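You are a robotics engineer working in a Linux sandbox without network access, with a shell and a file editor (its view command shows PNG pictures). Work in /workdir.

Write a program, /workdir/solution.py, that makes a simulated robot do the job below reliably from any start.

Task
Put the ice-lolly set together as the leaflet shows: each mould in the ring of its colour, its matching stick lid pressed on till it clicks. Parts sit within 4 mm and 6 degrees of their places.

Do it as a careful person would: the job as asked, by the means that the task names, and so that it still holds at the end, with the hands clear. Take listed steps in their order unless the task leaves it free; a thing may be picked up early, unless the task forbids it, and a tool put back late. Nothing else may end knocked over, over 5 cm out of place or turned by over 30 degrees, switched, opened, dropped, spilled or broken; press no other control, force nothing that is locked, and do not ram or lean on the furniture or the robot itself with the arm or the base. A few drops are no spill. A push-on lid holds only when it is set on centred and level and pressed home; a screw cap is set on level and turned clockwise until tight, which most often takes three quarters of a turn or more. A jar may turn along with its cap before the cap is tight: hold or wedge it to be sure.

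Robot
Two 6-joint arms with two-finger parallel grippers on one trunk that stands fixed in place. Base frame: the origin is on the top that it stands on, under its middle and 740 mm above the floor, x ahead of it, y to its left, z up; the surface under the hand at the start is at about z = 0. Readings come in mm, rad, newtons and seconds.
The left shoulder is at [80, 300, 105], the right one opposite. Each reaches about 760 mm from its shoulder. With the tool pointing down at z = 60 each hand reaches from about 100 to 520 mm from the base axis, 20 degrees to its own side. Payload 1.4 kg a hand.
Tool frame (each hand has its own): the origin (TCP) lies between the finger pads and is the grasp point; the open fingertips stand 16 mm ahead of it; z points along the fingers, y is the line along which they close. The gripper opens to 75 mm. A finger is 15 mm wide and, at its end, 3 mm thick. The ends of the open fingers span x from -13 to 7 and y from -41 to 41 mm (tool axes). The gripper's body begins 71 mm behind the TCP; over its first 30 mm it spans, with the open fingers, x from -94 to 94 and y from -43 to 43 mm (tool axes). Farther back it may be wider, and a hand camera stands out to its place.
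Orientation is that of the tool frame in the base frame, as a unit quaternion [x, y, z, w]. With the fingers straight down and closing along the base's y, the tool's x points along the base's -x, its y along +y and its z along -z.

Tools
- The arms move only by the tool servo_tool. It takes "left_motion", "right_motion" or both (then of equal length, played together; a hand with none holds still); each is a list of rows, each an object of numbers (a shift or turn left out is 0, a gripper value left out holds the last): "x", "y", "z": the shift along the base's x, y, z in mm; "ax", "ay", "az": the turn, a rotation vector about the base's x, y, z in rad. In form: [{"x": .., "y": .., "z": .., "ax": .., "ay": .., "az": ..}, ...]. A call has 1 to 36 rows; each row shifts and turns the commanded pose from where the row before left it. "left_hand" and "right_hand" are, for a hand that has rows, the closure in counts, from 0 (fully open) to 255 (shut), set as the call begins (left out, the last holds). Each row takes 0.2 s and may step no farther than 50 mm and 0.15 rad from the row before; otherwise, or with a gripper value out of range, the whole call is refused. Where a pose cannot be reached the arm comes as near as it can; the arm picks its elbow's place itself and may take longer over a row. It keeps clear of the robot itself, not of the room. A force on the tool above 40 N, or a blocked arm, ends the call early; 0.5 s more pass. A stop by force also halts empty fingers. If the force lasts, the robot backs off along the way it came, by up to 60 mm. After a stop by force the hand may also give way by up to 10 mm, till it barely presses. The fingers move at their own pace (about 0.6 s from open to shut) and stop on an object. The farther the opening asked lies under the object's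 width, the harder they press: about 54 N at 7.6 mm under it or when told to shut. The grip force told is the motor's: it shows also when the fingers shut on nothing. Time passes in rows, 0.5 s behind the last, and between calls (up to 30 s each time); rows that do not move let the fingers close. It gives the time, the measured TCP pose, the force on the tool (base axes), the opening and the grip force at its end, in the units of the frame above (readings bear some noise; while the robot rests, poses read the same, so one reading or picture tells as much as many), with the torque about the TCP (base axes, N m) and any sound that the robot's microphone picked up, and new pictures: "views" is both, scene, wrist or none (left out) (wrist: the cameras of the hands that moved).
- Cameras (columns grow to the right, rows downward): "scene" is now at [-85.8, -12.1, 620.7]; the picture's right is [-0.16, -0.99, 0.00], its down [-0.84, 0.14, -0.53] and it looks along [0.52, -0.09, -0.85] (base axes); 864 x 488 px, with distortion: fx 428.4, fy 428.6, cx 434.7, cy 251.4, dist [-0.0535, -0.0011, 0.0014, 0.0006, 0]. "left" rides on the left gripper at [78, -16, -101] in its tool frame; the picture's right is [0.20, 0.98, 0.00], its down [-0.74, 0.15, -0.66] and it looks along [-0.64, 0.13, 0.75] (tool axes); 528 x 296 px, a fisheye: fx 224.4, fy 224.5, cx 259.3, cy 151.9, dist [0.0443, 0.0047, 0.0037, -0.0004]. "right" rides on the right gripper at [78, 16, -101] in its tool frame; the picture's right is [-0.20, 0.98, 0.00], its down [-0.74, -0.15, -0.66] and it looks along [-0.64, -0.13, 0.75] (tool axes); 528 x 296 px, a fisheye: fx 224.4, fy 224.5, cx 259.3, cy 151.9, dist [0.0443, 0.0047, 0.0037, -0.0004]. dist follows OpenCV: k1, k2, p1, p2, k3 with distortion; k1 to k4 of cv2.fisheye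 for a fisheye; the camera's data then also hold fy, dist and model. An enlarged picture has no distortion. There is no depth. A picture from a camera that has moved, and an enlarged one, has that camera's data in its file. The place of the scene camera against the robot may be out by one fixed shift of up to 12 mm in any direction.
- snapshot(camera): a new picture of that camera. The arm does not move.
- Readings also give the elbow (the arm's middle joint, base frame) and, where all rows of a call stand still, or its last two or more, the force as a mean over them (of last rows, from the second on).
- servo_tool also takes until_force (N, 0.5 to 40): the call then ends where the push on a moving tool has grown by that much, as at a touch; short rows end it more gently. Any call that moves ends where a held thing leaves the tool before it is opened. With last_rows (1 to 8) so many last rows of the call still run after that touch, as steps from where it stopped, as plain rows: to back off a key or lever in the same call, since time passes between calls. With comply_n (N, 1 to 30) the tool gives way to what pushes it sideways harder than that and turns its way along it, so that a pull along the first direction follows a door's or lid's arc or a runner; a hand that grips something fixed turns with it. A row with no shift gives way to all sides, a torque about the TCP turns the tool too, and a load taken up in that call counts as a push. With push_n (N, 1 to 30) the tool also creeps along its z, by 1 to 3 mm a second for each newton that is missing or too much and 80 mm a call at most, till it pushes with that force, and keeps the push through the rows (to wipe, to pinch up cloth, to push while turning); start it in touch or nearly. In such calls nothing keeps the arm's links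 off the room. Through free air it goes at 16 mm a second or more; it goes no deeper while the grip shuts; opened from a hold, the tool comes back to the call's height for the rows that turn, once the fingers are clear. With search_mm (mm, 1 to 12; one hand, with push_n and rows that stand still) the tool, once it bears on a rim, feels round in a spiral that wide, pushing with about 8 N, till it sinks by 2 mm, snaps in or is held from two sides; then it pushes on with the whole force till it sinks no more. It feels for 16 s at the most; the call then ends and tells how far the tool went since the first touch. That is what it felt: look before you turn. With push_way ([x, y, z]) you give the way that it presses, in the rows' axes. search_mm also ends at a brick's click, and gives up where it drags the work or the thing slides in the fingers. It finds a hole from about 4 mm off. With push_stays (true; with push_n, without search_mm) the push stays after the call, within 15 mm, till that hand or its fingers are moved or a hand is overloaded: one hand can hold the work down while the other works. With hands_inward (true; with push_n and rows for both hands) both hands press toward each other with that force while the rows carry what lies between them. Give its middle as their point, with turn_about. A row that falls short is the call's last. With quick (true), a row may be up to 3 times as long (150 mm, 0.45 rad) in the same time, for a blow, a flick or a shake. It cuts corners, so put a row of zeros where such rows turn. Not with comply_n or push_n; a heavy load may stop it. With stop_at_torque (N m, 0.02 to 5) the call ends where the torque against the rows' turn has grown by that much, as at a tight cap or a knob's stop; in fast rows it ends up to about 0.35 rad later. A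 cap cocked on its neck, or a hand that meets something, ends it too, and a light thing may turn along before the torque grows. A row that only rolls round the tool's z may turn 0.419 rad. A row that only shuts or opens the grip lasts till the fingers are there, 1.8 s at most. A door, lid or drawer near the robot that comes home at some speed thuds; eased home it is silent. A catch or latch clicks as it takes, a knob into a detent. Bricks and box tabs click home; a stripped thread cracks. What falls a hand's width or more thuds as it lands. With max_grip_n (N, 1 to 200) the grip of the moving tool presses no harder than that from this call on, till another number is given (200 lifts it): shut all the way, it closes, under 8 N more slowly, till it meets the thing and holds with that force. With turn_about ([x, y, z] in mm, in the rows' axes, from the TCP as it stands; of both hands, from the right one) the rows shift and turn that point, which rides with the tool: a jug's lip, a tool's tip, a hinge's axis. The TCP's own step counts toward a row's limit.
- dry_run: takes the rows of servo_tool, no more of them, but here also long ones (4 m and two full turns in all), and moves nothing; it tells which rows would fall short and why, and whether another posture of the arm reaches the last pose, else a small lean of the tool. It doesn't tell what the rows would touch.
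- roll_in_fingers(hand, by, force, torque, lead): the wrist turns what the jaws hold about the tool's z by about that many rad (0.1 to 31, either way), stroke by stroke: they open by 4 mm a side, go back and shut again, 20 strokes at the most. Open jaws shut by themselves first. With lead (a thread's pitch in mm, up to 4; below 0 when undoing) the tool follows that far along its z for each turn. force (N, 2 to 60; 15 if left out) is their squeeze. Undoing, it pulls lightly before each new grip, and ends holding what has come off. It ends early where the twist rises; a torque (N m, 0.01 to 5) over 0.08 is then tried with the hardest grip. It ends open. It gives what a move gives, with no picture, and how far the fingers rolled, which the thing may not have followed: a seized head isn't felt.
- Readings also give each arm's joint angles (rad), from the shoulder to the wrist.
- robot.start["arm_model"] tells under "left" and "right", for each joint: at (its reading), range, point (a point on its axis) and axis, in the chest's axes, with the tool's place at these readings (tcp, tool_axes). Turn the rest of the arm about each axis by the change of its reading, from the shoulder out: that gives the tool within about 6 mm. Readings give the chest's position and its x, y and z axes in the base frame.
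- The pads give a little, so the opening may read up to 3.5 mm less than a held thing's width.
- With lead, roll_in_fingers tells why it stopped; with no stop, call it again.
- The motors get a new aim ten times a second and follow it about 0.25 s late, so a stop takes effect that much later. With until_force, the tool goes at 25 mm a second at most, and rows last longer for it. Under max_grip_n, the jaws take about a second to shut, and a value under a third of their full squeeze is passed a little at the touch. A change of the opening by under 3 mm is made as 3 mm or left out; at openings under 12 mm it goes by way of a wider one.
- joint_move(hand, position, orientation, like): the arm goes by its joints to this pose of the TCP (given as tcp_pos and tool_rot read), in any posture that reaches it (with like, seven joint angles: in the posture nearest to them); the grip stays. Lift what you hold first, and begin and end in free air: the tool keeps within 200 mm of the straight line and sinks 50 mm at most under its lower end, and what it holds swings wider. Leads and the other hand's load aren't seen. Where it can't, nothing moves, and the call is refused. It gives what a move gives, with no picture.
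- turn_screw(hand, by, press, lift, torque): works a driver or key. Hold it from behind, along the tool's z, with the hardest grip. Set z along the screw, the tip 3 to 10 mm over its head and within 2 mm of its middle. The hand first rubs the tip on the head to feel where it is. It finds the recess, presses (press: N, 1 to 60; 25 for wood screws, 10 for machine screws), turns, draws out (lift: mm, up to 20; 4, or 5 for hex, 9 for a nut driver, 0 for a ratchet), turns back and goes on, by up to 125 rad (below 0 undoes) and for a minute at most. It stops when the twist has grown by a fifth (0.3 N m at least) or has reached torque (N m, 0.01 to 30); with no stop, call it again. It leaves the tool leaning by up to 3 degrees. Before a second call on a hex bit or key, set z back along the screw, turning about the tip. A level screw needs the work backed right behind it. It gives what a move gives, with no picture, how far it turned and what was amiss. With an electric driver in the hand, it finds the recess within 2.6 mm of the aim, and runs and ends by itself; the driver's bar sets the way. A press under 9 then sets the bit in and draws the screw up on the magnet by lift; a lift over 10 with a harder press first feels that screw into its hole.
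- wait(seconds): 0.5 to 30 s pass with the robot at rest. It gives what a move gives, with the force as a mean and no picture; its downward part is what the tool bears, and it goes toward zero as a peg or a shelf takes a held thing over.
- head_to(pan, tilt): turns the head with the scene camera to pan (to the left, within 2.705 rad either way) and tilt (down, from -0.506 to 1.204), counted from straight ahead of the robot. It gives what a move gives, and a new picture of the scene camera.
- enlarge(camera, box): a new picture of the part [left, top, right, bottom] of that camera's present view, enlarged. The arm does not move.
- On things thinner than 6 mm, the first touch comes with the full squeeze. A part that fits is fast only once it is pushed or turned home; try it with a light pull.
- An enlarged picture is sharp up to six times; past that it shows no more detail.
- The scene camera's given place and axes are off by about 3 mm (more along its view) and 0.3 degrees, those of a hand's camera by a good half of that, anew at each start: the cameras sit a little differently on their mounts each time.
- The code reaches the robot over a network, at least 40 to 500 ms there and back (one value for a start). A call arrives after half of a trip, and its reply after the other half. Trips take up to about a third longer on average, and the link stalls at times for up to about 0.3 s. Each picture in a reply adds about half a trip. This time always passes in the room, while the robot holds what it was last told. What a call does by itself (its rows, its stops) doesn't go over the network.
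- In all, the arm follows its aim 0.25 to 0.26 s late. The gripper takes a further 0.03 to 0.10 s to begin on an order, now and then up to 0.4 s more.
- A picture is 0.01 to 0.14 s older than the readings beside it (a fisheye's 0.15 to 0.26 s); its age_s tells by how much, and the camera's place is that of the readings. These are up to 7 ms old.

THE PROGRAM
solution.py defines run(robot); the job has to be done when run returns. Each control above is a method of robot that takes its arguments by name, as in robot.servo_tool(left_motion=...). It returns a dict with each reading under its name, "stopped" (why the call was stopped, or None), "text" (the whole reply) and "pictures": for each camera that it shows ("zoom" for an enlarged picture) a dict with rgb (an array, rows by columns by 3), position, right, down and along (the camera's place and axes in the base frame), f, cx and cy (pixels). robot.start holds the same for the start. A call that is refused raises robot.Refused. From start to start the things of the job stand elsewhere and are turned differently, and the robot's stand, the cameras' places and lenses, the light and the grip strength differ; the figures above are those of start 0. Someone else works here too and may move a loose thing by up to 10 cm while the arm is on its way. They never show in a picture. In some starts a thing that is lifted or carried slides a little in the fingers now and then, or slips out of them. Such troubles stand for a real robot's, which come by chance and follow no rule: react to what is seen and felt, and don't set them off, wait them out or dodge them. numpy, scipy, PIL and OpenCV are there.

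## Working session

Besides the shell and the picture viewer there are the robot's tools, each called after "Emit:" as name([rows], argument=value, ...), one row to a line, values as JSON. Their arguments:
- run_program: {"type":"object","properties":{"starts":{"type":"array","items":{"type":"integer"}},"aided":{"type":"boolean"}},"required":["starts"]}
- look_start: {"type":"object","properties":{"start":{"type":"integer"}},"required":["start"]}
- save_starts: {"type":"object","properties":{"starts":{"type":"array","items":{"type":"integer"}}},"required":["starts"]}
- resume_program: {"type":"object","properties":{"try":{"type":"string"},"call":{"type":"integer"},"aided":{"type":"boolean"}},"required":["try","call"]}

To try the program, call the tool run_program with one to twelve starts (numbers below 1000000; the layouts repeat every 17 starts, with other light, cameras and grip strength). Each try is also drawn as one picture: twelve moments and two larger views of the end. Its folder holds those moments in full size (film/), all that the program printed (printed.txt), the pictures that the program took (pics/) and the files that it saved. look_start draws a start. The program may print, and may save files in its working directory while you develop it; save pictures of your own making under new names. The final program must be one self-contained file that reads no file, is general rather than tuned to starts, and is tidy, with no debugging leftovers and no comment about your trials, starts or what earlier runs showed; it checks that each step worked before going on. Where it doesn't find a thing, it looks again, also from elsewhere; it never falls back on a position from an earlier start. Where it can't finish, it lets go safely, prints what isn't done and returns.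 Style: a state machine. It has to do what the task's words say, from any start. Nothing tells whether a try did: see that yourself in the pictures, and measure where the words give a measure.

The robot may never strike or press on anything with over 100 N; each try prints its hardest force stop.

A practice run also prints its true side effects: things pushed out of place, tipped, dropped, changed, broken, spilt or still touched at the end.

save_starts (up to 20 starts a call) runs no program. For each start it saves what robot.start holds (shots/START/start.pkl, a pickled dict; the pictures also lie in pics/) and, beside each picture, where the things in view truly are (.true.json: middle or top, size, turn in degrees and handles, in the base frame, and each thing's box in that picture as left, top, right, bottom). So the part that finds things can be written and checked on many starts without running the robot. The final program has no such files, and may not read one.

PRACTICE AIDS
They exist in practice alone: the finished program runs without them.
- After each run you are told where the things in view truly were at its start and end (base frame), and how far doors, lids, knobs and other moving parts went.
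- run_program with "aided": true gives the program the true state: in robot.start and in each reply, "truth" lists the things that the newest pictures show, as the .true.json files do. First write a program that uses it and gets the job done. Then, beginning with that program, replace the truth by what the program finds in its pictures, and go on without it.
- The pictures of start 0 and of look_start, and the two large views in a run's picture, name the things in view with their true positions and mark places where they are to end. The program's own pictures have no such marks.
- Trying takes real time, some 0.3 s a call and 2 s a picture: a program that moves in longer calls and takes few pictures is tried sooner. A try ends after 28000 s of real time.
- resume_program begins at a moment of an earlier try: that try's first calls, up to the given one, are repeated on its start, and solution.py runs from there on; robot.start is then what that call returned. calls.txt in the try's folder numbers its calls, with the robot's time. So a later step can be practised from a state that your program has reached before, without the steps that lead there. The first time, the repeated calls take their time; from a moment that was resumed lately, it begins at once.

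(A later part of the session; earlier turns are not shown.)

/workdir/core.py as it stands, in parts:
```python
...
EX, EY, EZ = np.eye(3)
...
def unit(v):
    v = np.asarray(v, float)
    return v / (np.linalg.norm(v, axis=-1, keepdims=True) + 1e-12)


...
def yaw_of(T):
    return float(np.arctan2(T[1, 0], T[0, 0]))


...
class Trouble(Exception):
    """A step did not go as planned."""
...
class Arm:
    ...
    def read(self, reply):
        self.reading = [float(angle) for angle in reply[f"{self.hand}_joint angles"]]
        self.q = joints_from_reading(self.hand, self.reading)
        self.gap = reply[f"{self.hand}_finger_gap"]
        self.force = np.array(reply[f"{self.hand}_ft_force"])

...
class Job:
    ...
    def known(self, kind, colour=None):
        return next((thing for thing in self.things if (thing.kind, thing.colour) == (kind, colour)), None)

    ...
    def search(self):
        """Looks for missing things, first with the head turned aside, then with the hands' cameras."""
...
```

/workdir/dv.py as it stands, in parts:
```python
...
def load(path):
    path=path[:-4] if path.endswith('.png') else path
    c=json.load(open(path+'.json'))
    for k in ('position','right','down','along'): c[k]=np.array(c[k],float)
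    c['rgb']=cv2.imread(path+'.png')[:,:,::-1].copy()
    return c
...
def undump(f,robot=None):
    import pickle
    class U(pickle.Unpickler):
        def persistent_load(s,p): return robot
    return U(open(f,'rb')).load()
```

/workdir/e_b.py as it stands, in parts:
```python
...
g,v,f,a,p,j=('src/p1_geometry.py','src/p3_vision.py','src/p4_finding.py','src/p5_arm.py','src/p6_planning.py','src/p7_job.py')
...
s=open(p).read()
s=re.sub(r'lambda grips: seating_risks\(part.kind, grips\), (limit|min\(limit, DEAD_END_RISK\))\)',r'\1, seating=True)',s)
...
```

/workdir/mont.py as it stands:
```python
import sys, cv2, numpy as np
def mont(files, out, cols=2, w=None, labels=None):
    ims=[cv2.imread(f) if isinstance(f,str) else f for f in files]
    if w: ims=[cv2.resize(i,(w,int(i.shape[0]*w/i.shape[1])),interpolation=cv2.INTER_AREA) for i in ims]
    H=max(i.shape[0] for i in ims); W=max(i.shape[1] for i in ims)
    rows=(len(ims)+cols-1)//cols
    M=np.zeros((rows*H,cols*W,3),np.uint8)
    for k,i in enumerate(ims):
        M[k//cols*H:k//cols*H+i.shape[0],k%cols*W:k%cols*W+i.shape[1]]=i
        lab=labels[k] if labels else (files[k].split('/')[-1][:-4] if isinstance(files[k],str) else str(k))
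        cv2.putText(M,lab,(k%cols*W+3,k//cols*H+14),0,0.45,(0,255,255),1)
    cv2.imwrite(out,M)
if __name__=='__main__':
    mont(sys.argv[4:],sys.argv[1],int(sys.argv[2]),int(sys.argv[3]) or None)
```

```bash
cd /workdir && python3 mont.py v/m.png 3 620 runs/063_start186/fit015.jpg runs/063_start186/fit017.jpg runs/063_start186/fit016.jpg; cat src/p6_planning.py
```

```text
# ---------------------------------------------------------------------------
# Planning ways through free space
# ---------------------------------------------------------------------------

RANDOM = np.random.default_rng(0)
NOTHING = np.zeros((0, 3))
PARK = np.array([0.0, -0.7, 1.9, -0.6, 0.0, 0.0])


def shortest_way(nodes, free):
    """The nodes on the shortest free way from the first joint vector to the second, or None."""
    lengths = norm((nodes[:, None] - nodes) * (400, 450, 350, 220, 170, 100)) + 20
    checked = set()
    for _ in range(200):
        before = dijkstra(lengths, indices=1, return_predecessors=True)[1]
        if before[0] < 0:
            break
        way = [0]
        while way[-1] != 1:
            way.append(before[way[-1]])
        for a, b in zip(way, way[1:]):
            if (a, b) not in checked and not free(np.linspace(nodes[a], nodes[b], 3 + int(lengths[a, b] / 12))).all():
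                lengths[a, b] = lengths[b, a] = 0
                break
            checked.add((a, b))
        else:
            return nodes[way[1:]]
    return None


# The robot refuses to come nearer than this to its own mast, to its links and to a bar across each arm's foot.
MAST_GUARD = (None, Round([(560, 64), (60, 64)]), MODELS["robot"][0][2])
FOOT_BAR = Box(ARM_BASE["left"] + (0, -69, 45), ARM_BASE["left"] + (0, 69, 45))
LINK_GUARD, FOOT_GUARD = 15.0, 45.0


class Space:
    """What one arm has to keep clear of."""

    def __init__(self, arm, members):
        self.arm, self.members, self.obstacles = arm, members, Obstacles(members)

    def plus(self, members):
        return Space(self.arm, self.members + members)

    def own_gaps(self, frames, points):
        return np.minimum(UPPER_LINK.distance(apply(inv(frames[1]), points)),
                          PEDESTAL.distance(apply(inv(frames[0]), points)))

    def gaps(self, q, opening, enough):
        """The least gap round the arm at each joint vector."""
        centres, radii, frames = self.arm.spheres(q, opening)
        hand, as_read = centres[:, len(LINKS):], apply(forward(self.arm.hand, q), self.arm.gripper_points(opening))
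        as_read[..., 1] = np.abs(as_read[..., 1])
        own = np.minimum(self.own_gaps(frames, hand) - LINK_GUARD, FOOT_BAR.distance(as_read) - FOOT_GUARD)
        return np.minimum(self.obstacles.clearance(centres, radii, enough), (own - radii[len(LINKS):]).min(-1))

    def load_gaps(self, q, load, enough):
        """The least gap round the points that the hand carries."""
        if len(load) == 0:
            return np.full(len(q), float(enough))
        frames = self.arm.frames(q)
        points = apply(frames[-1], load)
        return np.minimum(self.obstacles.clearance(points, 0.0, enough), self.own_gaps(frames, points).min(-1))

    def travel(self, goal, load=NOTHING, margin=25.0):
        """Corners of a way to a joint vector. Near both ends it may be as tight as the ends are."""
        arm = self.arm
        ends = np.array([arm.target, goal])
        probes = np.array([(0, 0, 0), (90, 0, -110), (-90, 0, -70)])

        def gaps(q):
            return np.minimum(self.gaps(q, arm.opening, margin), self.load_gaps(q, load, margin))

        end_gaps, end_points = gaps(ends), apply(arm.tool(ends), probes)
        end_gaps, least_room = np.minimum(end_gaps, 0.8 * end_gaps), min(0.0, arm.solve(arm.tool(ends))[1].min())

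        def free(q):
            tools = arm.tool(q)
            away = norm(apply(tools, probes)[:, None] - end_points).min(-1)
            needed = np.minimum(share * margin, (end_gaps + 0.15 * share ** 2 * away).min(-1)) - 0.5
            return (gaps(q) >= needed) & (arm.solve(tools)[1] > least_room - 1e-6)

        def inside(q):
            return np.clip(q, arm.low + 0.04, arm.high - 0.04)

        lifted = [inside(arm.solve(shifted(arm.tool(ends), height * EZ))[0]) for height in (30, 65, 110, 170)]
        raised = np.vstack([ends, *lifted, *(inside(ends - (0, turn, 0, 0, 0, 0)) for turn in (0.15, 0.4))])
        for share, spread in ((1.0, 0.0), (1.0, 0.25), (0.7, 0.12), (0.7, 0.5), (0.45, 0.12), (0.45, 0.35)):
            a, b = raised[RANDOM.integers(len(raised), size=(2, 160))]
            nodes = inside(a + RANDOM.uniform(0, 1, a.shape) ** 2 * (b - a) + RANDOM.normal(0, spread, a.shape))
            way = shortest_way(np.vstack([raised, nodes[free(nodes)][:35]]) if spread else raised, free)
            if way is not None:
                return way
        raise Trouble(f"the {arm.hand} arm finds no free way")

    def lookouts(self, points, margin):
        """Free postures, and how large (1 at 200 mm, 0 if not at all) each point shows to the hand's camera."""
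        arm = self.arm
        q = RANDOM.uniform((-1.4, -0.8, 0.8, -0.3, -1.1, -1.9), (1.4, 1.2, 2.5, 1.45, 1.1, 1.9), (40000, 6))
        tools = arm.tool(q)
        keep = (tools[:, 2, 3] > 60) & (tools[:, 2, 3] < 330) & (tools[:, 2, 2] < -0.2)
        q, cameras = q[keep], arm.camera(q[keep])
        x, y, z = np.moveaxis(apply(inv(cameras), points), -1, 0)
        beside_gripper = y < -0.1 * z
        seen = (np.abs(x) < 1.2 * z) & (y > -0.68 * z) & beside_gripper & (z > 140) & (z < 400)
        size = seen * 200 / np.maximum(norm(np.stack([x, y, z], -1)), 170)
        keep = np.argsort(-size.sum(1))[:900]
        keep = keep[(self.gaps(q[keep], OPEN, margin) >= margin) & (arm.solve(arm.tool(q[keep]))[1] > 0.05)]
        q, size, eyes = q[keep], size[keep], cameras[keep, :3, 3]
        rows, columns = np.nonzero(size)
        line = points[columns, None] + unit(eyes[rows] - points[columns])[:, None] * np.arange(10, 140, 6.0)[:, None]
        size[rows, columns] *= self.obstacles.clearance(line, 0.0, 3.0) >= 3
        return q, size


# ---------------------------------------------------------------------------
# Planning how to take a part and how to put it down
# ---------------------------------------------------------------------------

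# Where a part may be held: height along its axis, width, and how much less sure that hold is.
HOLDS = {"mould": ((-7, 42, 0.0), (-36, 36, 0.3)),
         "lid": ((16, 16, 0.0), (22, 16, 0.0), (28, 16, 0.2), (1, 43, 0.7), (-28, 8, 0.5)),
         "plate": ((20, 8, 0.0), (23, 8, 0.2))}
SPARE_OPENING = 14.0
SIDES = spin(2, np.arange(24) * np.pi / 12)


class Grips:
    """Tool poses in a part's frame, with the part's width there and the risk of each."""

    def __init__(self, poses, widths, risks):
        self.poses, self.widths, self.risks = np.array(poses), np.array(widths, float), np.array(risks, float)
        self.lean = np.arctan2(-self.poses[:, 2, 0], -self.poses[:, 2, 2])


def all_grips(arm, kind):
    """The grips at which the gripper touches the part only with its pads. A lean above 0 has the camera low."""
    part = Thing(kind, HERE)
    flips, depths = ((0.0,), (0, 5, 9)) if part.shape else ((0.0, np.pi), (0,))
    leans = rad(np.arange(-157.5, 160, 7.5 if kind != "mould" else 15) - (7.5 if kind == "mould" else 0))
    rows = [(spin(2, flip) @ pose(height * EZ) @ spin(1, np.pi - lean) @ pose(-depth * EZ),
             width, risk + (depth / 13) ** 2)
            for (height, width, risk), flip, depth, lean in product(HOLDS[kind], flips, depths, leans)]
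    poses, widths, risks = (np.array(column) for column in zip(*rows))
    body = Obstacles(part.placed())
    gaps = [body.clearance(apply(poses, arm.gripper_points(widths + spare)), arm.gripper[:, 3], 5.0)
            for spare in (4, SPARE_OPENING)]
    keep = np.minimum(*gaps) > 1.6
    return Grips(poses[keep], widths[keep], risks[keep])


def seating_risks(kind, grips):
    """How much each grip adds to the risk of seating the part. Seen from straight above, a part hides its seat."""
    risks = ((grips.lean - rad(30)) / rad(55 if kind == "lid" else 80)) ** 2
    risks += 3.0 * (np.abs(grips.lean + rad(37)) < rad(20)) * (kind != "plate")
    return np.where((grips.widths == 16) | (kind != "lid"), risks, np.inf)


def crowding(gap, room):
    """The risk of a pose that leaves the arm that gap (mm) and its joints that room (rad)."""
    return (3.5 / (np.maximum(gap, 0.5) + 1)) ** 2 + 30 * np.maximum(0.5 - gap, 0) + (0.07 / room) ** 2


class Stance:
    """A tool pose on a part, with the corners of the ways out of it for the empty and the loaded hand.

    With a stroke, the fingers do not close: one of them rolls the part along through those shifts.
    """

    def __init__(self, space, part, part_T, tool, width, least_opening, stroke=None):
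        self.space, self.arm, self.part_T, self.tool = space, space.arm, part_T, tool
        self.width, self.least_opening, self.stroke = width, least_opening, stroke
        self.around = space.plus(part.placed(part_T))
        self.empty = way_out(self.around, tool, least_opening, NOTHING, False)
        if stroke:
            self.loaded = self.empty and way_out(space, shifted(tool, stroke[-1]), width, NOTHING, False)
        else:
            load, upright = apply(inv(tool) @ part_T, part.skin()), part_T[2, 2] > 0.93
            self.loaded = self.empty and way_out(space, tool, width, load, upright)

    def __bool__(self):
        return bool(self.loaded)

    def opening(self):
        """The opening that leaves the fingers as far from other things as from the part."""
        q, _ = along(self.arm, self.tool, self.empty)
        extras = [extra for extra in (18, 12, 6) if self.around.gaps(q, self.least_opening + extra, 2.0).min() > 1.5
                  and self.space.gaps(q, self.least_opening + extra, 15.0).min() >= extra / 2 + 3 and not self.stroke]
        return self.least_opening + max(extras, default=0)

    def is_free(self):
        q, room = along(self.arm, self.tool, self.empty)
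        return room.min() > 0.005 and self.space.gaps(q, self.arm.opening, 2.0).min() > -1.5


class Place:
    """A part at one pose, with the risk of every grip from every side for one arm."""

    def __init__(self, space, part, T, grips, wanted=True):
        self.space, self.part, self.T, self.grips, self.stances = space, part, T, grips, {}
        arm = space.arm
        self.tools = T @ (SIDES if part.shape else SIDES[:1]) @ grips.poses[:, None]
        self.risks = np.full(self.tools.shape[:2], np.inf)
        low = apply(self.tools, arm.gripper[arm.gripper[:, 3] > 16, :3])[..., 2].min(-1)
        grip, side = np.nonzero((low > 18) & np.reshape(wanted, (-1, 1)))
        q, room = arm.solve(self.tools[grip, side])
        grip, side, q, room = (column[room > 0.03] for column in (grip, side, q, room))
        if len(q):
            gap = space.gaps(q, grips.widths[grip] + SPARE_OPENING, 15.0)
            self.risks[grip, side] = np.where(gap > 0.5, crowding(gap, room), np.inf)

    def stance(self, grip):
        """The best side for a grip if it has ways out; if not, that side is struck off."""
        side = self.risks[grip].argmin()
        if (grip, side) not in self.stances:
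            tool, width = self.tools[grip, side], self.grips.widths[grip]
            self.stances[grip, side] = Stance(self.space, self.part, self.T, tool, width, width + SPARE_OPENING)
        if not self.stances[grip, side]:
            self.risks[grip, side] = np.inf
        return self.stances[grip, side]


def along(arm, tool, way):
    """Solves the arm's joints for a tool that is shifted through the corners of a way."""
    shifts = np.vstack([dots(a, b, 7.0) for a, b in zip([0 * EZ] + way, way)])
    return arm.solve(shifted(np.tile(tool, (len(shifts), 1, 1)), shifts))


def way_out(space, tool, opening, load, upright):
    """Shifts of the tool that lead into free space and are nowhere much tighter than the start."""
    back = -tool[:3, 2]
    turns = np.arctan2(back[1], back[0]) + np.array(sorted(range(-7, 9), key=abs)) * np.pi / 8
    level = np.c_[np.cos(turns), np.sin(turns), 0 * turns]
    if upright:
        ways = [[height * EZ] for height in (34, 50, 66, 82, 98)]
    elif len(load):
        ways = [[30 * EZ], [8 * EZ, 8 * EZ + 40 * back], [55 * EZ], [16 * EZ]]
        ways += [[up * EZ, 3 * EZ + d * way, 18 * EZ + d * way]
                 for up in (3, 0) for d in (25, 40, 60, 90) for way in level]
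    else:
        ways = [[d * unit(back + up * EZ)] for d in (55, 75, 40) for up in (0, 1, 100)]
        ways += [[d * back, d * back + 35 * EZ] for d in (20, 45)]
        ways += [[up * EZ, up * EZ + d * way, up * EZ + d * way + 25 * back]
                 for up in (4, 0) for d in (30, 60) for way in level]
    for way in ways:
        q, room = along(space.arm, tool, way)
        if room.min() > 0.02:
            gaps = space.gaps(q, opening, 15.0)
            if gaps.min() > min(gaps[0] - 0.3 * abs(gaps[0]), 4.0) and gaps[-1] >= (8 if len(load) else 14):
                gaps = space.load_gaps(q, load, 15.0)
                may_be_in_hole = upright and way[-1][2] < 60 and np.ptp(load, axis=0).max() < 150
                if (upright or gaps.min() > min(gaps[0], 0.0) - 0.7) and gaps[-1] > (12.5 if may_be_in_hole else 6):
                    return way
    return None


# Stretches of a part by which it may be worked out of a tight place: two heights along its axis, its width
# there, and how far (rad) the fingers' closing line may slant along the axis.
STRETCHES = {"mould": ((-10, -4, 42, 0.35), (-52, -22, 36, 0.45), (-82, -73, 29, 0.45)), "plate": (),
             "lid": ((-46, -16, 8, 0.6), (12, 31, 16, 0.6), (1, 3, 43, 0.25))}
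RESTS = {"mould": [resting_pose("mould", 0, 0)] * 3 + [resting_pose("mould", 86.3, 0)], "plate": [pose(6 * EZ)],
         "lid": [resting_pose("lid", 71, 0), resting_pose("lid", 112.4, 0)]}
STROKE, HOOK = 40.0, 10.0       # how far a finger draws a part along, and how deep it should reach behind it


def improved(rate, limits, strides):
    """Random trials within limits, each bettered in ever smaller steps. rate gives their risks and more."""
    low, high = np.array(limits, float).T
    best = RANDOM.uniform(low, high, (12000, len(low)))
    best = best[np.argsort(rate(*best.T)[0])[:16]]
    for scale in np.geomspace(1.5, 0.1, 24):
        changes = RANDOM.normal(0, scale, (20,) + best.shape) * strides * (np.arange(20) > 0)[:, None, None]
        trials = np.clip(best + changes, low, high)
        best = trials[rate(*trials.reshape(-1, len(low)).T)[0].reshape(20, -1).argmin(0), np.arange(len(best))]
    return zip(*rate(*best.T))


def passage_risks(arm, stations):
    """The risk of each trial, given its stations: the space, the tool's pose and the opening at each."""
    solved = [arm.solve(tools) for _, tools, _ in stations]
    room = np.min([room for _, room in solved], 0)
    risks, good = np.full(len(room), np.inf), np.flatnonzero(room > 0.03)
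    if len(good):
        gaps = [space.gaps(q[good], openings[good], 15.0) for (space, _, openings), (q, _) in zip(stations, solved)]
        risks[good] = crowding(np.min(gaps, 0), room[good])
    return risks


def pinches(space, part, low, high, width, leeway):
    """Rough holds on a stretch of a part, each as its risk and what makes up its stance."""
    arm, around, body = space.arm, space.plus(part.placed()), Obstacles(Thing(part.kind, HERE).placed())

    def rate(height, side, skew, lean, depth, spare):
        def grips(slant):
            poses = spin(2, side) @ shifted(spin(0, slant) @ spin(1, lean), height[:, None] * EZ)
            return shifted(poses, -depth[:, None] * poses[:, :3, 2])

        tools = part.T @ grips(skew * leeway)
        risks = passage_risks(arm, [(around, tools, width + spare), (space, tools, width + spare / 2),
                                    (space, tools, width + 0 * spare), (space, tools @ pose(-40 * EZ), width + spare)])
        good = np.isfinite(risks)
        shut = body.clearance(apply(grips(0.0)[good], arm.gripper_points(width + 4.0)), arm.gripper[:, 3], 1.6)
        risks[good] += 30 * (1.6 - shut)
        return risks + skew ** 2 + (depth / 13) ** 2, tools, width + spare

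    limits = ((low, high), (-4, 4), (-1, 1), (-4, 4), (-3, 11), (6, 34))
    return [(risk, space, tool, width, opening)
            for risk, tool, opening in improved(rate, limits, (2, 0.1, 0.2, 0.1, 2, 3))]


def rolled(part, height, distance):
    """The pose of a lying part that is pressed down at a height along its axis and rolled that far there.

    It rolls as a cone does, round the point where its axis meets the ground.
    """
    rest = min(RESTS[part.kind], key=lambda T: apply(T, height * EZ)[2])
    T, apex = spin(2, np.arctan2(part.T[1, 2], part.T[0, 2])) @ rest, -rest[2, 3] / rest[2, 2]
    T = shifted(T, np.r_[(part.T - T)[:2, 3], part.shape.lowest(part.T)[2]])
    return turned(T, distance / (height - apex) * EZ, apply(T, apex * EZ))


def strokes(space, part, way, low, high, width):
    """Strokes that hook a finger over a stretch of a lying part and draw it along a level way, given as for pinches."""
    arm, around, pressed = space.arm, space.plus(part.placed()), rolled(part, (low + high) / 2, 0.0)

    def rate(height, beyond, above, hook, turn, pitch, roll, across):
        spot, opening = height[:, None] * EZ, np.abs(across)
        tools = spin(2, np.arctan2(-way[1], -way[0]) + turn) @ spin(1, np.pi / 2 + pitch) @ spin(2, roll)
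        onward = (beyond / np.cos(turn))[:, None] * unit(tools[:, :3, 2] * (1, 1, 0))
        tip = apply(part.T, spot) + onward + above[:, None] * EZ
        tools = shifted(tools, tip - 14 * tools[:, :3, 2] - across[:, None] / 2 * tools[:, :3, 1])
        dip = np.minimum(apply(pressed, spot) + (width / 2 - hook[:, None]) - tip, 0) * EZ
        stroke = np.stack([dip, dip + STROKE * way, 0 * dip + STROKE * way], 1)
        shifts = [share * dip for share in (0.25, 0.5, 0.75, 1)] + [dip + STROKE / 2 * way, stroke[:, 1], stroke[:, 2]]
        risks = (passage_risks(arm, [(around, tools @ pose(-back * EZ), opening) for back in (0, 10, 22, 40)])
                 + passage_risks(arm, [(space, shifted(tools, shift), opening) for shift in shifts]))
        risks += ((HOOK - hook) / 3) ** 2 + ((width / 2 + 3) / beyond) ** 2 + turn ** 2 / 2
        return risks, tools, opening, stroke

    limits = ((low, high), (5, 18 + width / 2), (0, 16 + width / 2), (3, HOOK), (-1.2, 1.2), (0.2, 1.2), (-4, 4),
              (-OPEN, OPEN))
    return [(risk, space, tool, opening, opening, list(stroke))
            for risk, tool, opening, stroke in improved(rate, limits, (2, 2, 2, 1, 0.1, 0.05, 0.1, 5))]


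def squared(hold):
    """How a round part lies in the hand once the pads have turned it square to them."""
    axis, origin = hold[:3, 2], hold[:3, 3]
    square = axis * ((0, 1, 0) if abs(axis[1]) > 0.7 else (1, 0, 1))
    return turned(hold, turn_from_to(axis, square), origin + ((6 * EZ - origin) @ axis) * axis)


class Move:
    """One carry of a part: where it is taken and, if that is settled, where it is put."""

    def __init__(self, risk, take, put):
        self.risk, self.take, self.put = risk, take, put


def best_move(starts, ends, limit, seating=False):
    """The least risky carry between two places, each given for both arms."""
    extras = [seating_risks(end.part.kind, end.grips) if seating else 0.0 for end in ends]
    for _ in range(60):
        totals = [start.risks.min(1) + end.risks.min(1) + start.grips.risks + extra
                  for start, end, extra in zip(starts, ends, extras)]
        k = int(np.argmin([total.min() for total in totals]))
        grip = totals[k].argmin()
        if not totals[k][grip] < limit:
            break
        take = starts[k].stance(grip)
        put = take and ends[k].stance(grip)
        if put:
            return Move(totals[k][grip], take, put)
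    return None


def free_spots(part, things, keep_off, eye):
    """Poses on the table or a board, well clear of everything and in sight of the scene camera.

    They keep away from the table's edges and the arms' feet, where a part that falls is hard to get back.
    """
    faces = [thing.placed()[0] for thing in things if thing.kind in ("table", "mould rack", "lid rack")]
    others = Obstacles([member for member in members_of(things, part) + keep_off
                        if all(member[1] is not face for _, face, _ in faces)])
    skin, rests = part.skin(14.0), RESTS[part.kind]
    middle = np.flatnonzero(norm(skin[:, :2]) < (np.inf if part.shape else 25))
    for x, y, yaw in RANDOM.uniform((130, -640, 0), (560, 400, 2 * np.pi), (6000, 3)):
        if min(norm(base - (x, y, 0)) for base in ARM_BASE.values()) < 150:
            continue
        T = flat_pose(x, y, 0, yaw) @ rests[RANDOM.integers(len(rests))]
        table, *boards = [np.max(np.abs(apply(inv(F) @ T, skin) - face.middle)[:, :2] - face.half[:2], 1)
                          for _, face, F in faces]
        if table.max() < -60 and all(beyond[middle].max() < -10 or beyond.min() > 10 for beyond in boards):
            T = shifted(T, BOARD_TOP * any(beyond.min() < 0 for beyond in boards) * EZ)
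            sight_line = part.middle(T) + np.outer(np.arange(30, 200, 8.0), unit(eye - part.middle(T)))
            if (others.clearance(apply(T, skin), 0.0, 25.0) >= (25 if part.shape else 12)
                    and others.clearance(sight_line, 0.0, 12.0) >= 12):
                yield T


REGRIP_RISK, GOOD_RISK, POOR_RISK, DEAD_END_RISK, WORST_RISK = 1.2, 2.5, 3.5, 9.0, 16.0


class Planner:
    """Chooses the next carry of a part, given everything on the table."""

    def __init__(self, arms, things):
        self.arms, self.things = arms, things
        self.grips = {(arm, kind): all_grips(arm, kind) for arm in arms for kind in HOLDS}
        self.eye = None
        self.failed = []

    def space(self, arm, *without):
        other_arm = [member for other in self.arms if other is not arm for member in other.members()]
        return Space(arm, members_of(self.things, *without) + other_arm + [MAST_GUARD])

    def places(self, part, T, also=(), wanted=(True, True)):
        places = [Place(self.space(arm, part).plus(list(also)), part, T, self.grips[arm, part.kind], some)
                  for arm, some in zip(self.arms, wanted)]
        for place in places:
            place.risks += self.distrust(place.tools)
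        return places

    def distrust(self, tools):
        """The added risk of tool poses like those with which a part could not be taken or seated."""
        palms = tools[..., :3, :] @ (0, 0, -60, 1)
        return sum(2.0 * (norm(palms - apply(tool, -60 * EZ)) < 25) for tool in self.failed)

    def to_seat(self, part, seat, limit):
        """The carry to the seat or, if that is much safer, to a spot from which the seat is easily reached.

        The limit is for the risk of getting the part from where it is.
        """
        starts, ends = self.places(part, part.T), self.places(part, seat)
        direct = best_move(starts, ends, WORST_RISK, seating=True)
        if direct and direct.risk < GOOD_RISK:
            return direct
        risk = self.pick_risk(part)
        rough = risk > POOR_RISK and self.extricate(part, min(risk - REGRIP_RISK, limit))
        if rough or risk >= limit:
            return rough
        return self.aside(part, seat, [], direct.risk - REGRIP_RISK if direct else WORST_RISK) or direct

    def rolling_ways(self, part, low, high):
        """The ways along which a stretch of a lying part can be drawn, each with the risk of taking it afterwards.

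        A part that comes free only after a second stroke counts too.
        """
        others = Obstacles(members_of(self.things, part))
        for sign in (1, -1) if abs(part.T[2, 2]) < 0.7 else ():
            poses = np.array([rolled(part, (low + high) / 2, sign * STROKE * k / 5) for k in range(9)])
            gaps = others.clearance(apply(poses, part.skin()), 0.0, 1.0)
            risks = [self.pick_risk(part, T=poses[k]) + further for k, further in ((4, 0.0), (8, POOR_RISK))
                     if gaps[:k + 1].min() > min(gaps[0], 0.0) - 1.5]
            yield sign * unit(np.cross(EZ, part.T[:3, 2])), min(risks, default=np.inf)

    def extricate(self, part, limit):
        """A rough hold or a stroke with which a part can be got out of a tight place."""
        spaces, stretches = [self.space(arm, part) for arm in self.arms], STRETCHES[part.kind]
        trials = [trial for space, stretch in product(spaces, stretches) for trial in pinches(space, part, *stretch)]
        trials += [(risk + onward / 2, *how) for low, high, width, _ in stretches if width < 40
                   for way, onward in self.rolling_ways(part, low, high) if onward < limit
                   for space in spaces for risk, *how in strokes(space, part, way, low, high, width)]
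        trials = [(risk + self.distrust(tool), space, tool, *rest) for risk, space, tool, *rest in trials]
        for risk, space, *how in sorted(trials, key=lambda trial: trial[0]):
            take = risk < limit and Stance(space, part, part.T, *how)
            if take:
                return Move(risk, take, None)
        return None

    def aside(self, part, seat, keep_off, limit=WORST_RISK):
        """The carry to a free spot for which the risk of this and the following carry is least."""
        starts, ends = self.places(part, part.T), self.places(part, seat)
        if not best_move(starts, starts, 2 * limit):
            return None
        wanted = [np.isfinite(np.minimum(a.risks.min(1), b.risks.min(1))) for a, b in zip(starts, ends)]
        best = None
        for count, T in enumerate(free_spots(part, self.things, keep_off, self.eye)):
            if count > (200 if limit > DEAD_END_RISK or not best else 70 if limit > GOOD_RISK else 0):
                break
            spots = self.places(part, T, keep_off, wanted)
            second = best_move(spots, ends, min(limit, DEAD_END_RISK), seating=True)
            onward = second.risk if second else DEAD_END_RISK
            first = onward < limit and best_move(starts, spots, limit - onward)
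            if first:
                best, limit = first, first.risk + onward
        return best

    def pick_risk(self, part, also=(), T=None):
        places = self.places(part, part.T if T is None else T, also)
        move = best_move(places, places, WORST_RISK)
        return move.risk if move else np.inf

    def stance_for(self, arm, part, hold, width, T, limit):
        """How the arm can put down at a pose a part that it holds in that way."""
        places = [Place(self.space(arm, part), part, T, Grips([inv(hold)], [width], [0.0]))]
        move = best_move(places, places, 2 * limit)
        return move and move.put

    def set_down(self, arm, part, hold, width, seat):
        """Where the arm can lay down the part in its hand, if need be from a small height, to take it again."""
        spots, ends = list(islice(free_spots(part, self.things, [], self.eye), 300)), self.places(part, seat)
        best, least = None, np.inf
        for height, limit in ((0, GOOD_RISK), (4, GOOD_RISK), (10, WORST_RISK)):
            for T in spots:
                put = self.stance_for(arm, part, hold, width, shifted(T, height * EZ), limit)
                if put:
                    second = best_move(self.places(part, T), ends, DEAD_END_RISK, seating=True)
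                    onward = second.risk if second else DEAD_END_RISK + min(self.pick_risk(part, T=T), WORST_RISK)
                    risk = height / 4 + onward
                    if risk < least:
                        best, least = put, risk
                if least < GOOD_RISK + height / 4:
                    return best
        return best
```

View /workdir/v/m.png

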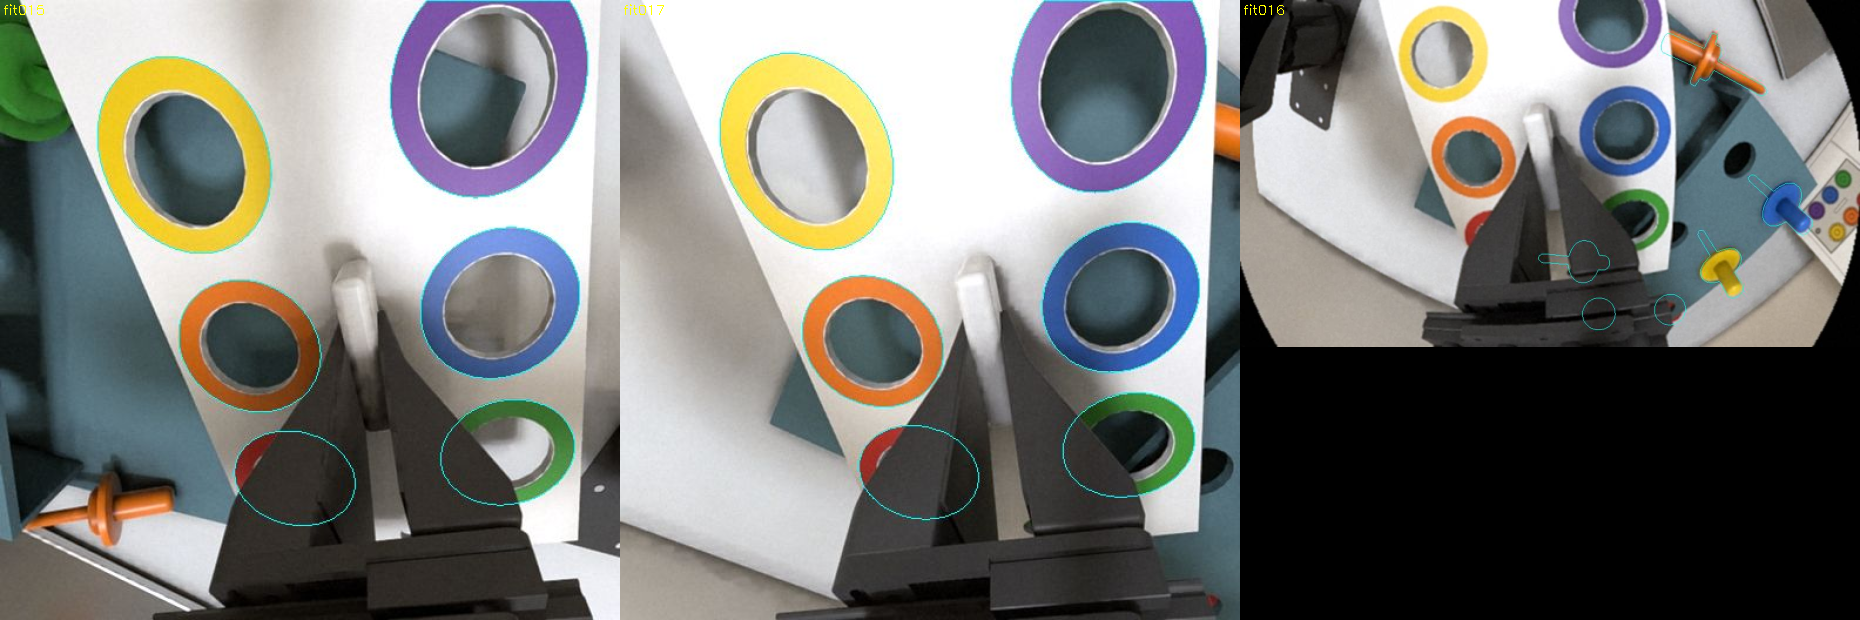

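```bash
cd /workdir && grep -n "def skin" -A14 src/p2_shapes.py; echo == 181; awk '/> seat_plate/{f=1} /> verify plate/{f=0} f' runs/063_start181/log.txt | grep -E 'fit|!!|until' | cut -c1-200 | head -40; echo == 174;  awk '/> seat_plate/{f=1} /> verify plate/{f=0} f' runs/063_start174/log.txt | grep -E 'fit|!!|until' | cut -c1-200 | head -20; cat > t_186.py <<'E'
import glob,re,json,sys,numpy as np
from core import *
from dv import undump
np.set_printoptions(precision=1,suppress=True)
for d in sorted(sum((glob.glob(f'runs/{r}_start*') for r in sys.argv[1:]),[])):
    fs=sorted(glob.glob(d+'/state_*_seat_plate.pkl'),key=lambda f:int(re.search(r'state_(\d+)',f).group(1)))
    J=undump(fs[0],None); s=J.known('stand'); t=json.load(open(d+'/end.json'))['steel lolly stand']
    f=sorted(glob.glob(d+'/state_*_seat_lid.pkl'))[0]; p=undump(f,None).known('plate')
    print(d[5:],'stand-truth',s.T[:2,3]-t['centre'][:2],f"{np.degrees(yaw_of(s.T))-t['yaw']:.1f}",'stand-plate',(s.T-p.T)[:2,3],f"{np.degrees(yaw_of(s.T)-yaw_of(p.T)):.1f}",'fails',open(d+'/log.txt').read().count("!! seat_plate Trouble('the plate did"))
E
python3 t_186.py 063 054
```

```text
34:    def skin(self, spacing):
35-        """Points spread over the surface."""
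36-        points = []
37-        for piece in self.pieces:
38-            for z in np.linspace(piece[0, 0], piece[-1, 0], 2 + int((piece[0, 0] - piece[-1, 0]) / spacing)):
39-                r = np.interp(-z, -piece[:, 0], piece[:, 1])
40-                a = np.linspace(0, 2 * np.pi, 3 + int(2 * np.pi * r / spacing), endpoint=False)
41-                points.append(np.c_[r * np.cos(a), r * np.sin(a), z + 0 * a])
42-        return np.vstack(points)
43-
44-    def distance(self, points):
45-        r, z = np.hypot(points[..., 0], points[..., 1]), points[..., 2]
46-        out = []
47-        for piece in self.pieces:
48-            side = r - np.interp(-z, -piece[:, 0], piece[:, 1])
--
98:    def skin(self, spacing):
99-        points = np.array(list(product(*(np.linspace(a, b, 2 + int((b - a) / spacing))
100-                                         for a, b in zip(self.low, self.high)))))
101-        return points[self.distance(points) < 0.1]
102-
103-    def distance(self, points):
104-        beyond = np.abs(points - self.middle) - self.half
105-        out = norm(np.maximum(beyond, 0)) + np.minimum(beyond.max(-1), 0)
106-        for x, y, radius in self.holes:
107-            out = np.maximum(out, radius - np.hypot(points[..., 0] - x, points[..., 1] - y))
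108-        return out
109-
110-    def ray_gap(self, T, outline):
111-        o, d = apply(inv(T), outline.origin) - self.middle, outline.ray @ T[:3, :3]
112-        rows = np.arange(len(d))
--
189:    def skin(self, spacing=9.0):
190-        return np.vstack([apply(local, shape.skin(spacing)) for _, shape, local in self.members if shape.solid])
191-
192-    def middle(self, T=None):
193-        height = (self.shape.height.min() + self.shape.height.max()) / 2 if self.shape else 0.0
194-        return apply(self.T if T is None else T, height * EZ)
195-
196-
197-class Obstacles:
198-    """Solid members that spheres have to keep clear of."""
199-
200-    def __init__(self, members):
201-        self.solids = []
202-        for _, shape, T in members:
203-            if shape.solid:
== 181
  fit16 seat_plate plate at [239.7 -76.8  81.4] t0.6 moved [-0.5 -3.4  0.7] 0.5d n=708 share=0.92 | vs truth [0.7 0.2 0.4] t1
  fit17 seat_plate plate at [240.9 -72.2  80.9] t0.3 moved [-0.4 -3.6  0.6] 0.5d n=710 share=0.92 | vs truth [ 0.9 -0.2 -0.1] t0
   #65 t192.3 r bring 8 {'until_force': 14} off [ 0.9 -0.7 13.5] 0.2d F [0.8, -0.3, -1.9] gap 9.4 ** stopped in row 5 (right hand): the force on the tool changed by as much as was asked; the commanded
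!! seat_plate Trouble('the plate did not go down into its place')
  fit18 learn right doubt 10 miss -1.0 marks +1 q [ 0.7 -0.1  2.   1.  -0.6 -1.1] err [-0.2 -0.   0.1 -1.4  0.8 -0.1] [-3.7  4.2  0.4]
  fit19 measure_hold[0] plate at [243.1 -74.8  90.5] t0.8 moved [-0.5 -0.1  0.2] 0.2d n=743 share=0.72 | vs truth [ 2.1  3.2 -0.5] t1
  fit20 seat_plate plate at [239.  -76.7  82.7] t0.7 moved [-2.  -3.4  0.7] 0.5d n=712 share=0.92 | vs truth [ 1.   0.3 -0.3] t1
  fit21 seat_plate plate at [240.7 -72.   81.2] t0.2 moved [-2.5 -2.9  0.8] 0.5d n=717 share=0.92 | vs truth [0.7 0.  0.2] t0
   #78 t218.2 r bring 9 {'until_force': 14} off [-1.1  0.4 15.5] 0.2d F [-1.1, -2.2, 0.0] gap 9.4 ** stopped in row 5 (right hand): the force on the tool changed by as much as was asked; the commanded
!! seat_plate Trouble('the plate did not go down into its place')
  fit22 learn right doubt 10 miss -1.0 marks +1 q [ 0.7 -0.1  2.1  0.9 -0.6 -1.1] err [-0.2 -0.   0.1 -1.4  0.8 -0.1] [-3.6  4.2  0.4]
  fit23 measure_hold[0] plate at [242.6 -75.4  89.6] t0.7 moved [1.  0.1 0.4] 0.1d n=743 share=0.72 | vs truth [ 3.6  3.6 -0.4] t1
  fit24 seat_plate plate at [237.6 -77.5  80.9] t0.7 moved [-2.  -4.1  0.4] 0.5d n=707 share=0.92 | vs truth [ 0.6 -0.5 -0.1] t1
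  fit25 seat_plate plate at [239.5 -71.4  80.4] t0.2 moved [-2.5 -3.6  0.8] 0.5d n=713 share=0.92 | vs truth [ 0.5 -0.4  0.4] t0
  fit26 seat_plate plate at [240.1 -72.2  81. ] t0.1 moved [-3.8 -2.7  0.4] 0.6d n=717 share=0.92 | vs truth [ 0.1 -0.2  0. ] t0
   #100 t253.7 r bring 8 {'until_force': 14} off [-4.2  0.2 16.8] 1.0d F [-1.4, -1.0, -0.2] gap 9.4 ** stopped in row 5 (right hand): the force on the tool changed by as much as was asked; the command
!! seat_plate Trouble('the plate did not go down into its place')
  fit27 learn right doubt 10 miss -1.0 marks +0 q [-0.5 -0.1  2.2  1.2  0.6  1.8] err [-0.2 -0.   0.1 -1.4  0.8 -0.1] [-3.6  4.2  0.4]
  fit28 measure_hold[0] plate at [ 210.  -448.    47.6] t1.2 moved [-0.1 -0.  -0.6] 0.8d n=698 share=0.63 | vs truth [-0.   1.  -0.4] t2
   #108 t279.4 r lay_down 10 {'until_force': 7} off [0.1 1.9 0.6] 0.7d F [0.7, -1.4, -0.7] gap 9.4
  fit35 seat_plate plate at [237.3 -75.8  81.4] t0.7 moved [-2.  -1.9  0.8] 0.2d n=647 share=0.82 | vs truth [ 0.3  0.2 -0.6] t1
  fit36 seat_plate plate at [240.4 -73.6  81.7] t0.4 moved [-1.8 -1.8  1.1] 0.4d n=648 share=0.82 | vs truth [ 0.4  0.4 -0.3] t1
   #136 t344.0 r bring 9 {'until_force': 14} off [ 0.5 -0.4  0.9] 0.6d F [-1.7, -2.0, -1.5] gap 9.6
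  fit37 measure_hold[0] plate at [242.7 -71.   56.7] t0.6 moved [-0.   0.6 -0.2] 0.1d n=844 share=0.78 | vs truth [ 2.7  3.  -1.3] t1
== 174
  fit19 seat_plate plate at [ 372.3 -161.1   79.9] t0.5 moved [-1.   1.2 -0.3] 0.6d n=622 share=0.75 | vs truth [ 0.3 -0.1  0.9] t0
  fit20 seat_plate plate at [ 373.3 -162.1   80.4] t0.2 moved [-0.8  0.3 -0.3] 0.4d n=623 share=0.75 | vs truth [ 0.3 -0.1  0.4] t0
   #63 t181.6 r bring 9 {'until_force': 14} off [-1.1 -0.6 16.7] 0.1d F [-0.8, 0.1, 0.6] gap 9.4 ** stopped in row 5 (right hand): the force on the tool changed by as much as was asked; the commanded 
!! seat_plate Trouble('the plate did not go down into its place')
  fit21 learn right doubt 10 miss -1.0 marks +1 q [ 0.4 -0.   1.9  0.8 -0.1 -0.2] err [-0.7  0.3  0.1  0.  -2.5 -1.7] [ 2.8 -2.7 -1.7]
  fit22 measure_hold[0] plate at [ 373.9 -163.4   89.3] t0.9 moved [-0.2 -0.4 -0.2] 0.7d n=847 share=0.83 | vs truth [ 0.9  0.6 -0.7] t1
  fit23 seat_plate plate at [ 373.5 -162.3   80.7] t0.5 moved [-0.2  0.1  0.1] 0.4d n=618 share=0.75 | vs truth [ 0.5 -0.3 -0.3] t1
   #75 t206.3 r bring 9 {'until_force': 14} off [1.1 0.8 0.3] 0.7d F [0.9, 0.4, 0.4] gap 9.4
  fit24 measure_hold[0] plate at [ 376.2 -161.2   57.6] t0.7 moved [ 0.7 -0.   0.4] 0.2d n=849 share=0.83 | vs truth [ 1.2  0.8 -0.4] t1
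054_start170 stand-truth [-0.6 -0.7] -0.3 stand-plate [-0.9 -0.1] 0.0 fails 0
054_start171 stand-truth [ 0.  -0.3] -0.0 stand-plate [-1.2 -0.2] -0.1 fails 0
054_start172 stand-truth [-1.4  1.1] 0.2 stand-plate [-2.   0.8] -0.3 fails 0
054_start173 stand-truth [ 0.2 -1. ] -0.0 stand-plate [-1.5 -0.5] 0.0 fails 0
054_start175 stand-truth [-0.1  2.1] 0.3 stand-plate [0.2 1.5] -0.1 fails 0
054_start176 stand-truth [-1.3 -0.9] 0.3 stand-plate [-1.1 -1.3] -0.0 fails 1
054_start177 stand-truth [-0.4 -0.9] -0.1 stand-plate [-0.4 -1. ] 0.2 fails 3
054_start178 stand-truth [-0.3 -0.3] -0.5 stand-plate [0.1 0.4] -0.2 fails 0
054_start179 stand-truth [-1.6  0.4] 0.4 stand-plate [-1.9  1. ] 0.1 fails 0
054_start182 stand-truth [-0.4  0.4] -0.1 stand-plate [-1.4  1.1] 0.0 fails 0
054_start183 stand-truth [-0.5 -0.4] 0.2 stand-plate [-0.4 -0.5] -0.2 fails 0
054_start184 stand-truth [-0.7 -0.8] 0.2 stand-plate [-1.1 -0.9] -0.0 fails 0
063_start174 stand-truth [-2. -0.] -0.0 stand-plate [-1.9  0.1] -0.2 fails 1
063_start180 stand-truth [-0.1  0.5] -0.3 stand-plate [-0.9  0.3] -0.2 fails 0
063_start181 stand-truth [-1.6  0.8] -0.1 stand-plate [-1.5  0.2] 0.2 fails 3
063_start185 stand-truth [-0.   0.8] -0.2 stand-plate [-0.7  0.3] 0.1 fails 0
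063_start186 stand-truth [-0.6 -1.4] -0.4 stand-plate [-0.5 -1.3] -0.2 fails 9
063_start187 stand-truth [-0.  -0.5] -0.3 stand-plate [-0.4 -0.1] 0.1 fails 0
063_start188 stand-truth [-0.9  0.2] -0.1 stand-plate [-1.1  0.9] 0.0 fails 0
063_start201 stand-truth [-0.1 -0.6] -0.0 stand-plate [-1.2 -1.2] -0.4 fails 0
063_start202 stand-truth [-0.5  0.3] 0.1 stand-plate [-0.8 -0.4] 0.4 fails 0
063_start203 stand-truth [-0.3 -0.6] -0.5 stand-plate [-0.2 -0.8] -0.3 fails 0
063_start204 stand-truth [-0.4  0.2] -0.3 stand-plate [-0.1 -0.4] 0.0 fails 0
063_start205 stand-truth [-0.6 -0.1] -0.0 stand-plate [-1.2 -1.3] -0.0 fails 0
```

```bash
cd /workdir && cat > t_186.py <<'E'
import glob,re,json,sys,numpy as np
from core import *
from dv import undump
np.set_printoptions(precision=2,suppress=True); E=[]
for d in sorted(sum((glob.glob(f'runs/{r}_start*') for r in sys.argv[1:]),[])):
  try:
    fs=sorted(glob.glob(d+'/state_*_seat_plate.pkl'),key=lambda f:int(re.search(r'state_(\d+)',f).group(1)))
    J=undump(fs[0],None); s=J.known('stand')
    f=sorted(glob.glob(d+'/state_*_seat_lid.pkl'),key=lambda f:int(re.search(r'state_(\d+)',f).group(1)))[0]; p=undump(f,None).known('plate')
    u=unit((s.T[:3,3]-J.planner.eye)*(1,1,0)); e=(s.T-p.T)[:3,3]
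    E.append([e@u,e@np.cross(EZ,u),e[0],e[1],np.degrees(yaw_of(s.T)-yaw_of(p.T)),open(d+'/log.txt').read().count("!! seat_plate Trouble('the plate did")])
  except Exception as x: pass
E=np.array(E); E=E[np.abs(E[:,4])<3]; print(len(E),E.mean(0),E.std(0)); print(E[E[:,5]>0])
E
python3 t_186.py 063 054 051 042; echo; awk '/call 37[0-9]$/{f=1} /call 40[0-9]$/{f=0} f' runs/063_start181/log.txt | cut -c1-210 | head -50
```

```text
43 [-0.94 -0.21 -0.88 -0.09 -0.02  0.44] [0.62 0.72 0.62 0.81 0.21 1.48]
[[-0.78  0.74 -0.65  0.85 -0.43  1.  ]
 [-1.39 -0.12 -1.38  0.17  0.26  1.  ]
 [-1.3  -1.12 -1.15 -1.28 -0.03  1.  ]
 [-0.61 -0.89 -0.44 -0.98  0.17  3.  ]
 [-1.82 -0.5  -1.88  0.12 -0.18  1.  ]
 [-1.48 -0.03 -1.46  0.25  0.19  3.  ]
 [-0.53 -1.25 -0.46 -1.28 -0.21  9.  ]]

> press yellow lid call 372
   #373 t847.2 r push 3  off [8.7 7.2 7.2] 3.8d F [-0.2, 0.1, 9.8] gap 14.6 T [-0.01, -0.03, -0.02] [([302.0, -123.0, 54.0], 1), ([303.0, -122.0, 90.0], 0)]
   #374 t848.5 r push 3  off [15.6 11.2 11.4] 6.0d F [-0.8, -1.4, 14.9] gap 14.6 T [-0.05, -0.02, -0.02] [([302.0, -123.0, 54.0], 0), ([302.0, -123.0, 89.0], 0)] ** None ['heard: snap']
   #375 t850.1 r push 4  off [-0.2  0.7  0.9] 0.8d F [-1.3, -1.3, 2.5] gap 14.6 T [-0.05, 0.0, -0.02] [([302.0, -123.0, 54.0], 0), ([302.0, -122.0, 89.0], 0)]
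> release yellow lid call 375
   #376 t851.9 r set_fingers 4 {'right_hand': 133} off [0.2 0.3 0.3] 0.7d F [0.1, -0.4, 0.4] gap 35.5
   #377 t855.3 r release 13  off [ 0.7  2.9 -1.1] 0.6d F [-0.1, -0.9, -1.6] gap 35.5
> verify yellow lid call 377
   #378 t861.5 r sweep 27  off [ 4.4  3.5 -2.6] 1.3d F [0.0, 0.5, -0.5] gap 35.5
  fit112 judge plate at [242.  -73.4  55.6] t0.2 moved [ 0.2  0.1 -0.4] 0.2d n=380 share=0.87 | vs truth [ 0.  -0.4 -0.4] t0
  fit113 judge yellow lid at [ 303.5 -122.9   96.7] t0.2 moved [ 0.8  0.7 -0.3] 0.2d n=115 share=0.90 | vs truth [ 1.5  0.1 -0.3] t0
  VERIFIED yellow lid [ 302.7 -123.6   89. ] t0
> check  call 379
> choose  call 380
  PLAN orange lid [ 321.  -273.    32.3] t113 right w8 lean 135 r0.6 to [420.8 -73.8  21. ] t112 ways at [  0.   0. -28.] z [0.41, -0.14, -0.9] [[-22, 8, 50]] [[0, 0, 3], [-25, -2, 3], [-25, -2, 18]] [[0, 0, 30
> reach orange lid call 380
   #381 t870.0 r set_fingers 4 {'right_hand': 139} off [ 3.8  3.3 -1.9] 1.2d F [-1.5, -0.6, -0.2] gap 35.5
   #382 t876.4 r sweep 28  off [6.5 4.3 1.2] 1.1d F [0.4, 1.1, -0.1] gap 35.5
   #383 t877.5 r settle 2  off [ 1.7  1.7 -0.3] 0.7d F [0.7, -0.3, 1.4] gap 35.5
  fit114 learn right doubt 7 miss 1.2 marks +9 q [ 0.3 -0.3  2.3  0.9  0.2  0. ] err [ 0.1  0.1  0.  -1.2  0.8  0.1] [-3.5  2.1 -1.6]
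  fit115 reach[0] orange lid at [ 329.5 -273.1   27.9] t112.8 moved [ 1.2 -1.  -1.2] 0.4d n=179 share=0.97 | vs truth [ 1.2 -1.  -1. ] t112
> approach orange lid call 385
   #386 t882.5 r approach 15 {'until_force': 12} off [-1.8 -2.5 -1.2] 1.0d F [0.9, 0.2, -0.1] gap 35.5
   #387 t883.7 r settle 2  off [-2.  -1.7 -1. ] 0.7d F [0.2, -0.4, 0.7] gap 35.5
   #388 t884.8 r settle 2  off [-0.6 -0.2 -0.3] 0.2d F [1.2, 0.7, 0.2] gap 35.5
> grasp orange lid call 388
   #389 t886.7 r set_fingers 4 {'right_hand': 255} off [-0.5 -0.3  0.2] 0.2d F [0.2, 0.1, 0.6] gap 6.2
   #390 t889.8 r grasp 12  off [1.  1.4 0.6] 0.8d F [0.7, -0.4, 0.1] gap 6.2
  fit116 measure_hold[0] orange lid at [ 305.1 -273.6   47.4] t110.6 moved [-0.6 -0.4  0.5] 4.6d n=51 share=0.32 | vs truth [ 0.7 -1.1 -0.8] t112
> carry orange lid call 391
  MOVED red stick lid [443.0, -446.0, 56.0] -> [440.0, -432.0, 56.0] t 0 call 392
  MOVED green stick lid [368.0, -366.0, 56.0] -> [361.0, -356.0, 56.0] t 0 call 392
  MOVED purple stick lid [368.0, -446.0, 56.0] -> [365.0, -435.0, 56.0] t 0 call 392
  MOVED right mould board [321.0, -366.0, 32.0] -> [315.0, -358.0, 32.0] t 0 call 392
   #392 t896.1 r sweep 23  off [ 2.  -1.6 -0.1] 0.6d F [-2.6, -1.1, -1.3] gap 6.5
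  fit117 learn right doubt 10 miss 1.2 marks +3 q [ 0.5  0.4  1.6  0.9 -0.2 -0.7] err [ 0.1  0.1  0.  -1.2  0.9  0.1] [-3.5  2.  -1.6]
  fit118 measure_hold[0] orange lid at [423.1 -75.3  50.2] t113.4 moved [ 0.2  0.2 -0.6] 1.1d n=55 share=0.32 | vs truth [ 0.6 -0.2 -0.6] t116
> lay_down orange lid call 394
   #395 t898.5 r settle 2  off [ 1.9 -0.3 -0.3] 0.7d F [-2.0, -1.0, -0.4] gap 6.5
   #396 t899.7 r settle 2  off [0.8 1.8 0.6] 0.5d F [0.4, -0.5, 0.0] gap 6.5
   #397 t900.8 r settle 2  off [0.3 1.5 0.1] 0.5d F [0.9, 0.8, 0.3] gap 6.5
   #398 t903.5 r lay_down 9 {'until_force': 7} off [-0.9  1.4  2.2] 0.4d F [-1.5, -0.4, -0.8] gap 6.5 ** stopped in row 9 (right hand): the force on the tool changed by as much as was asked; the commanded pose 
> release orange lid call 398
   #399 t905.5 r set_fingers 4 {'right_hand': 119} off [0. 0. 0.] 0.0d F [0.2, -0.4, 1.0] gap 40.3
   #400 t908.9 r release 13  off [-0.2 -0.3  0.4] 0.2d F [1.6, -0.4, 0.1] gap 40.3
```

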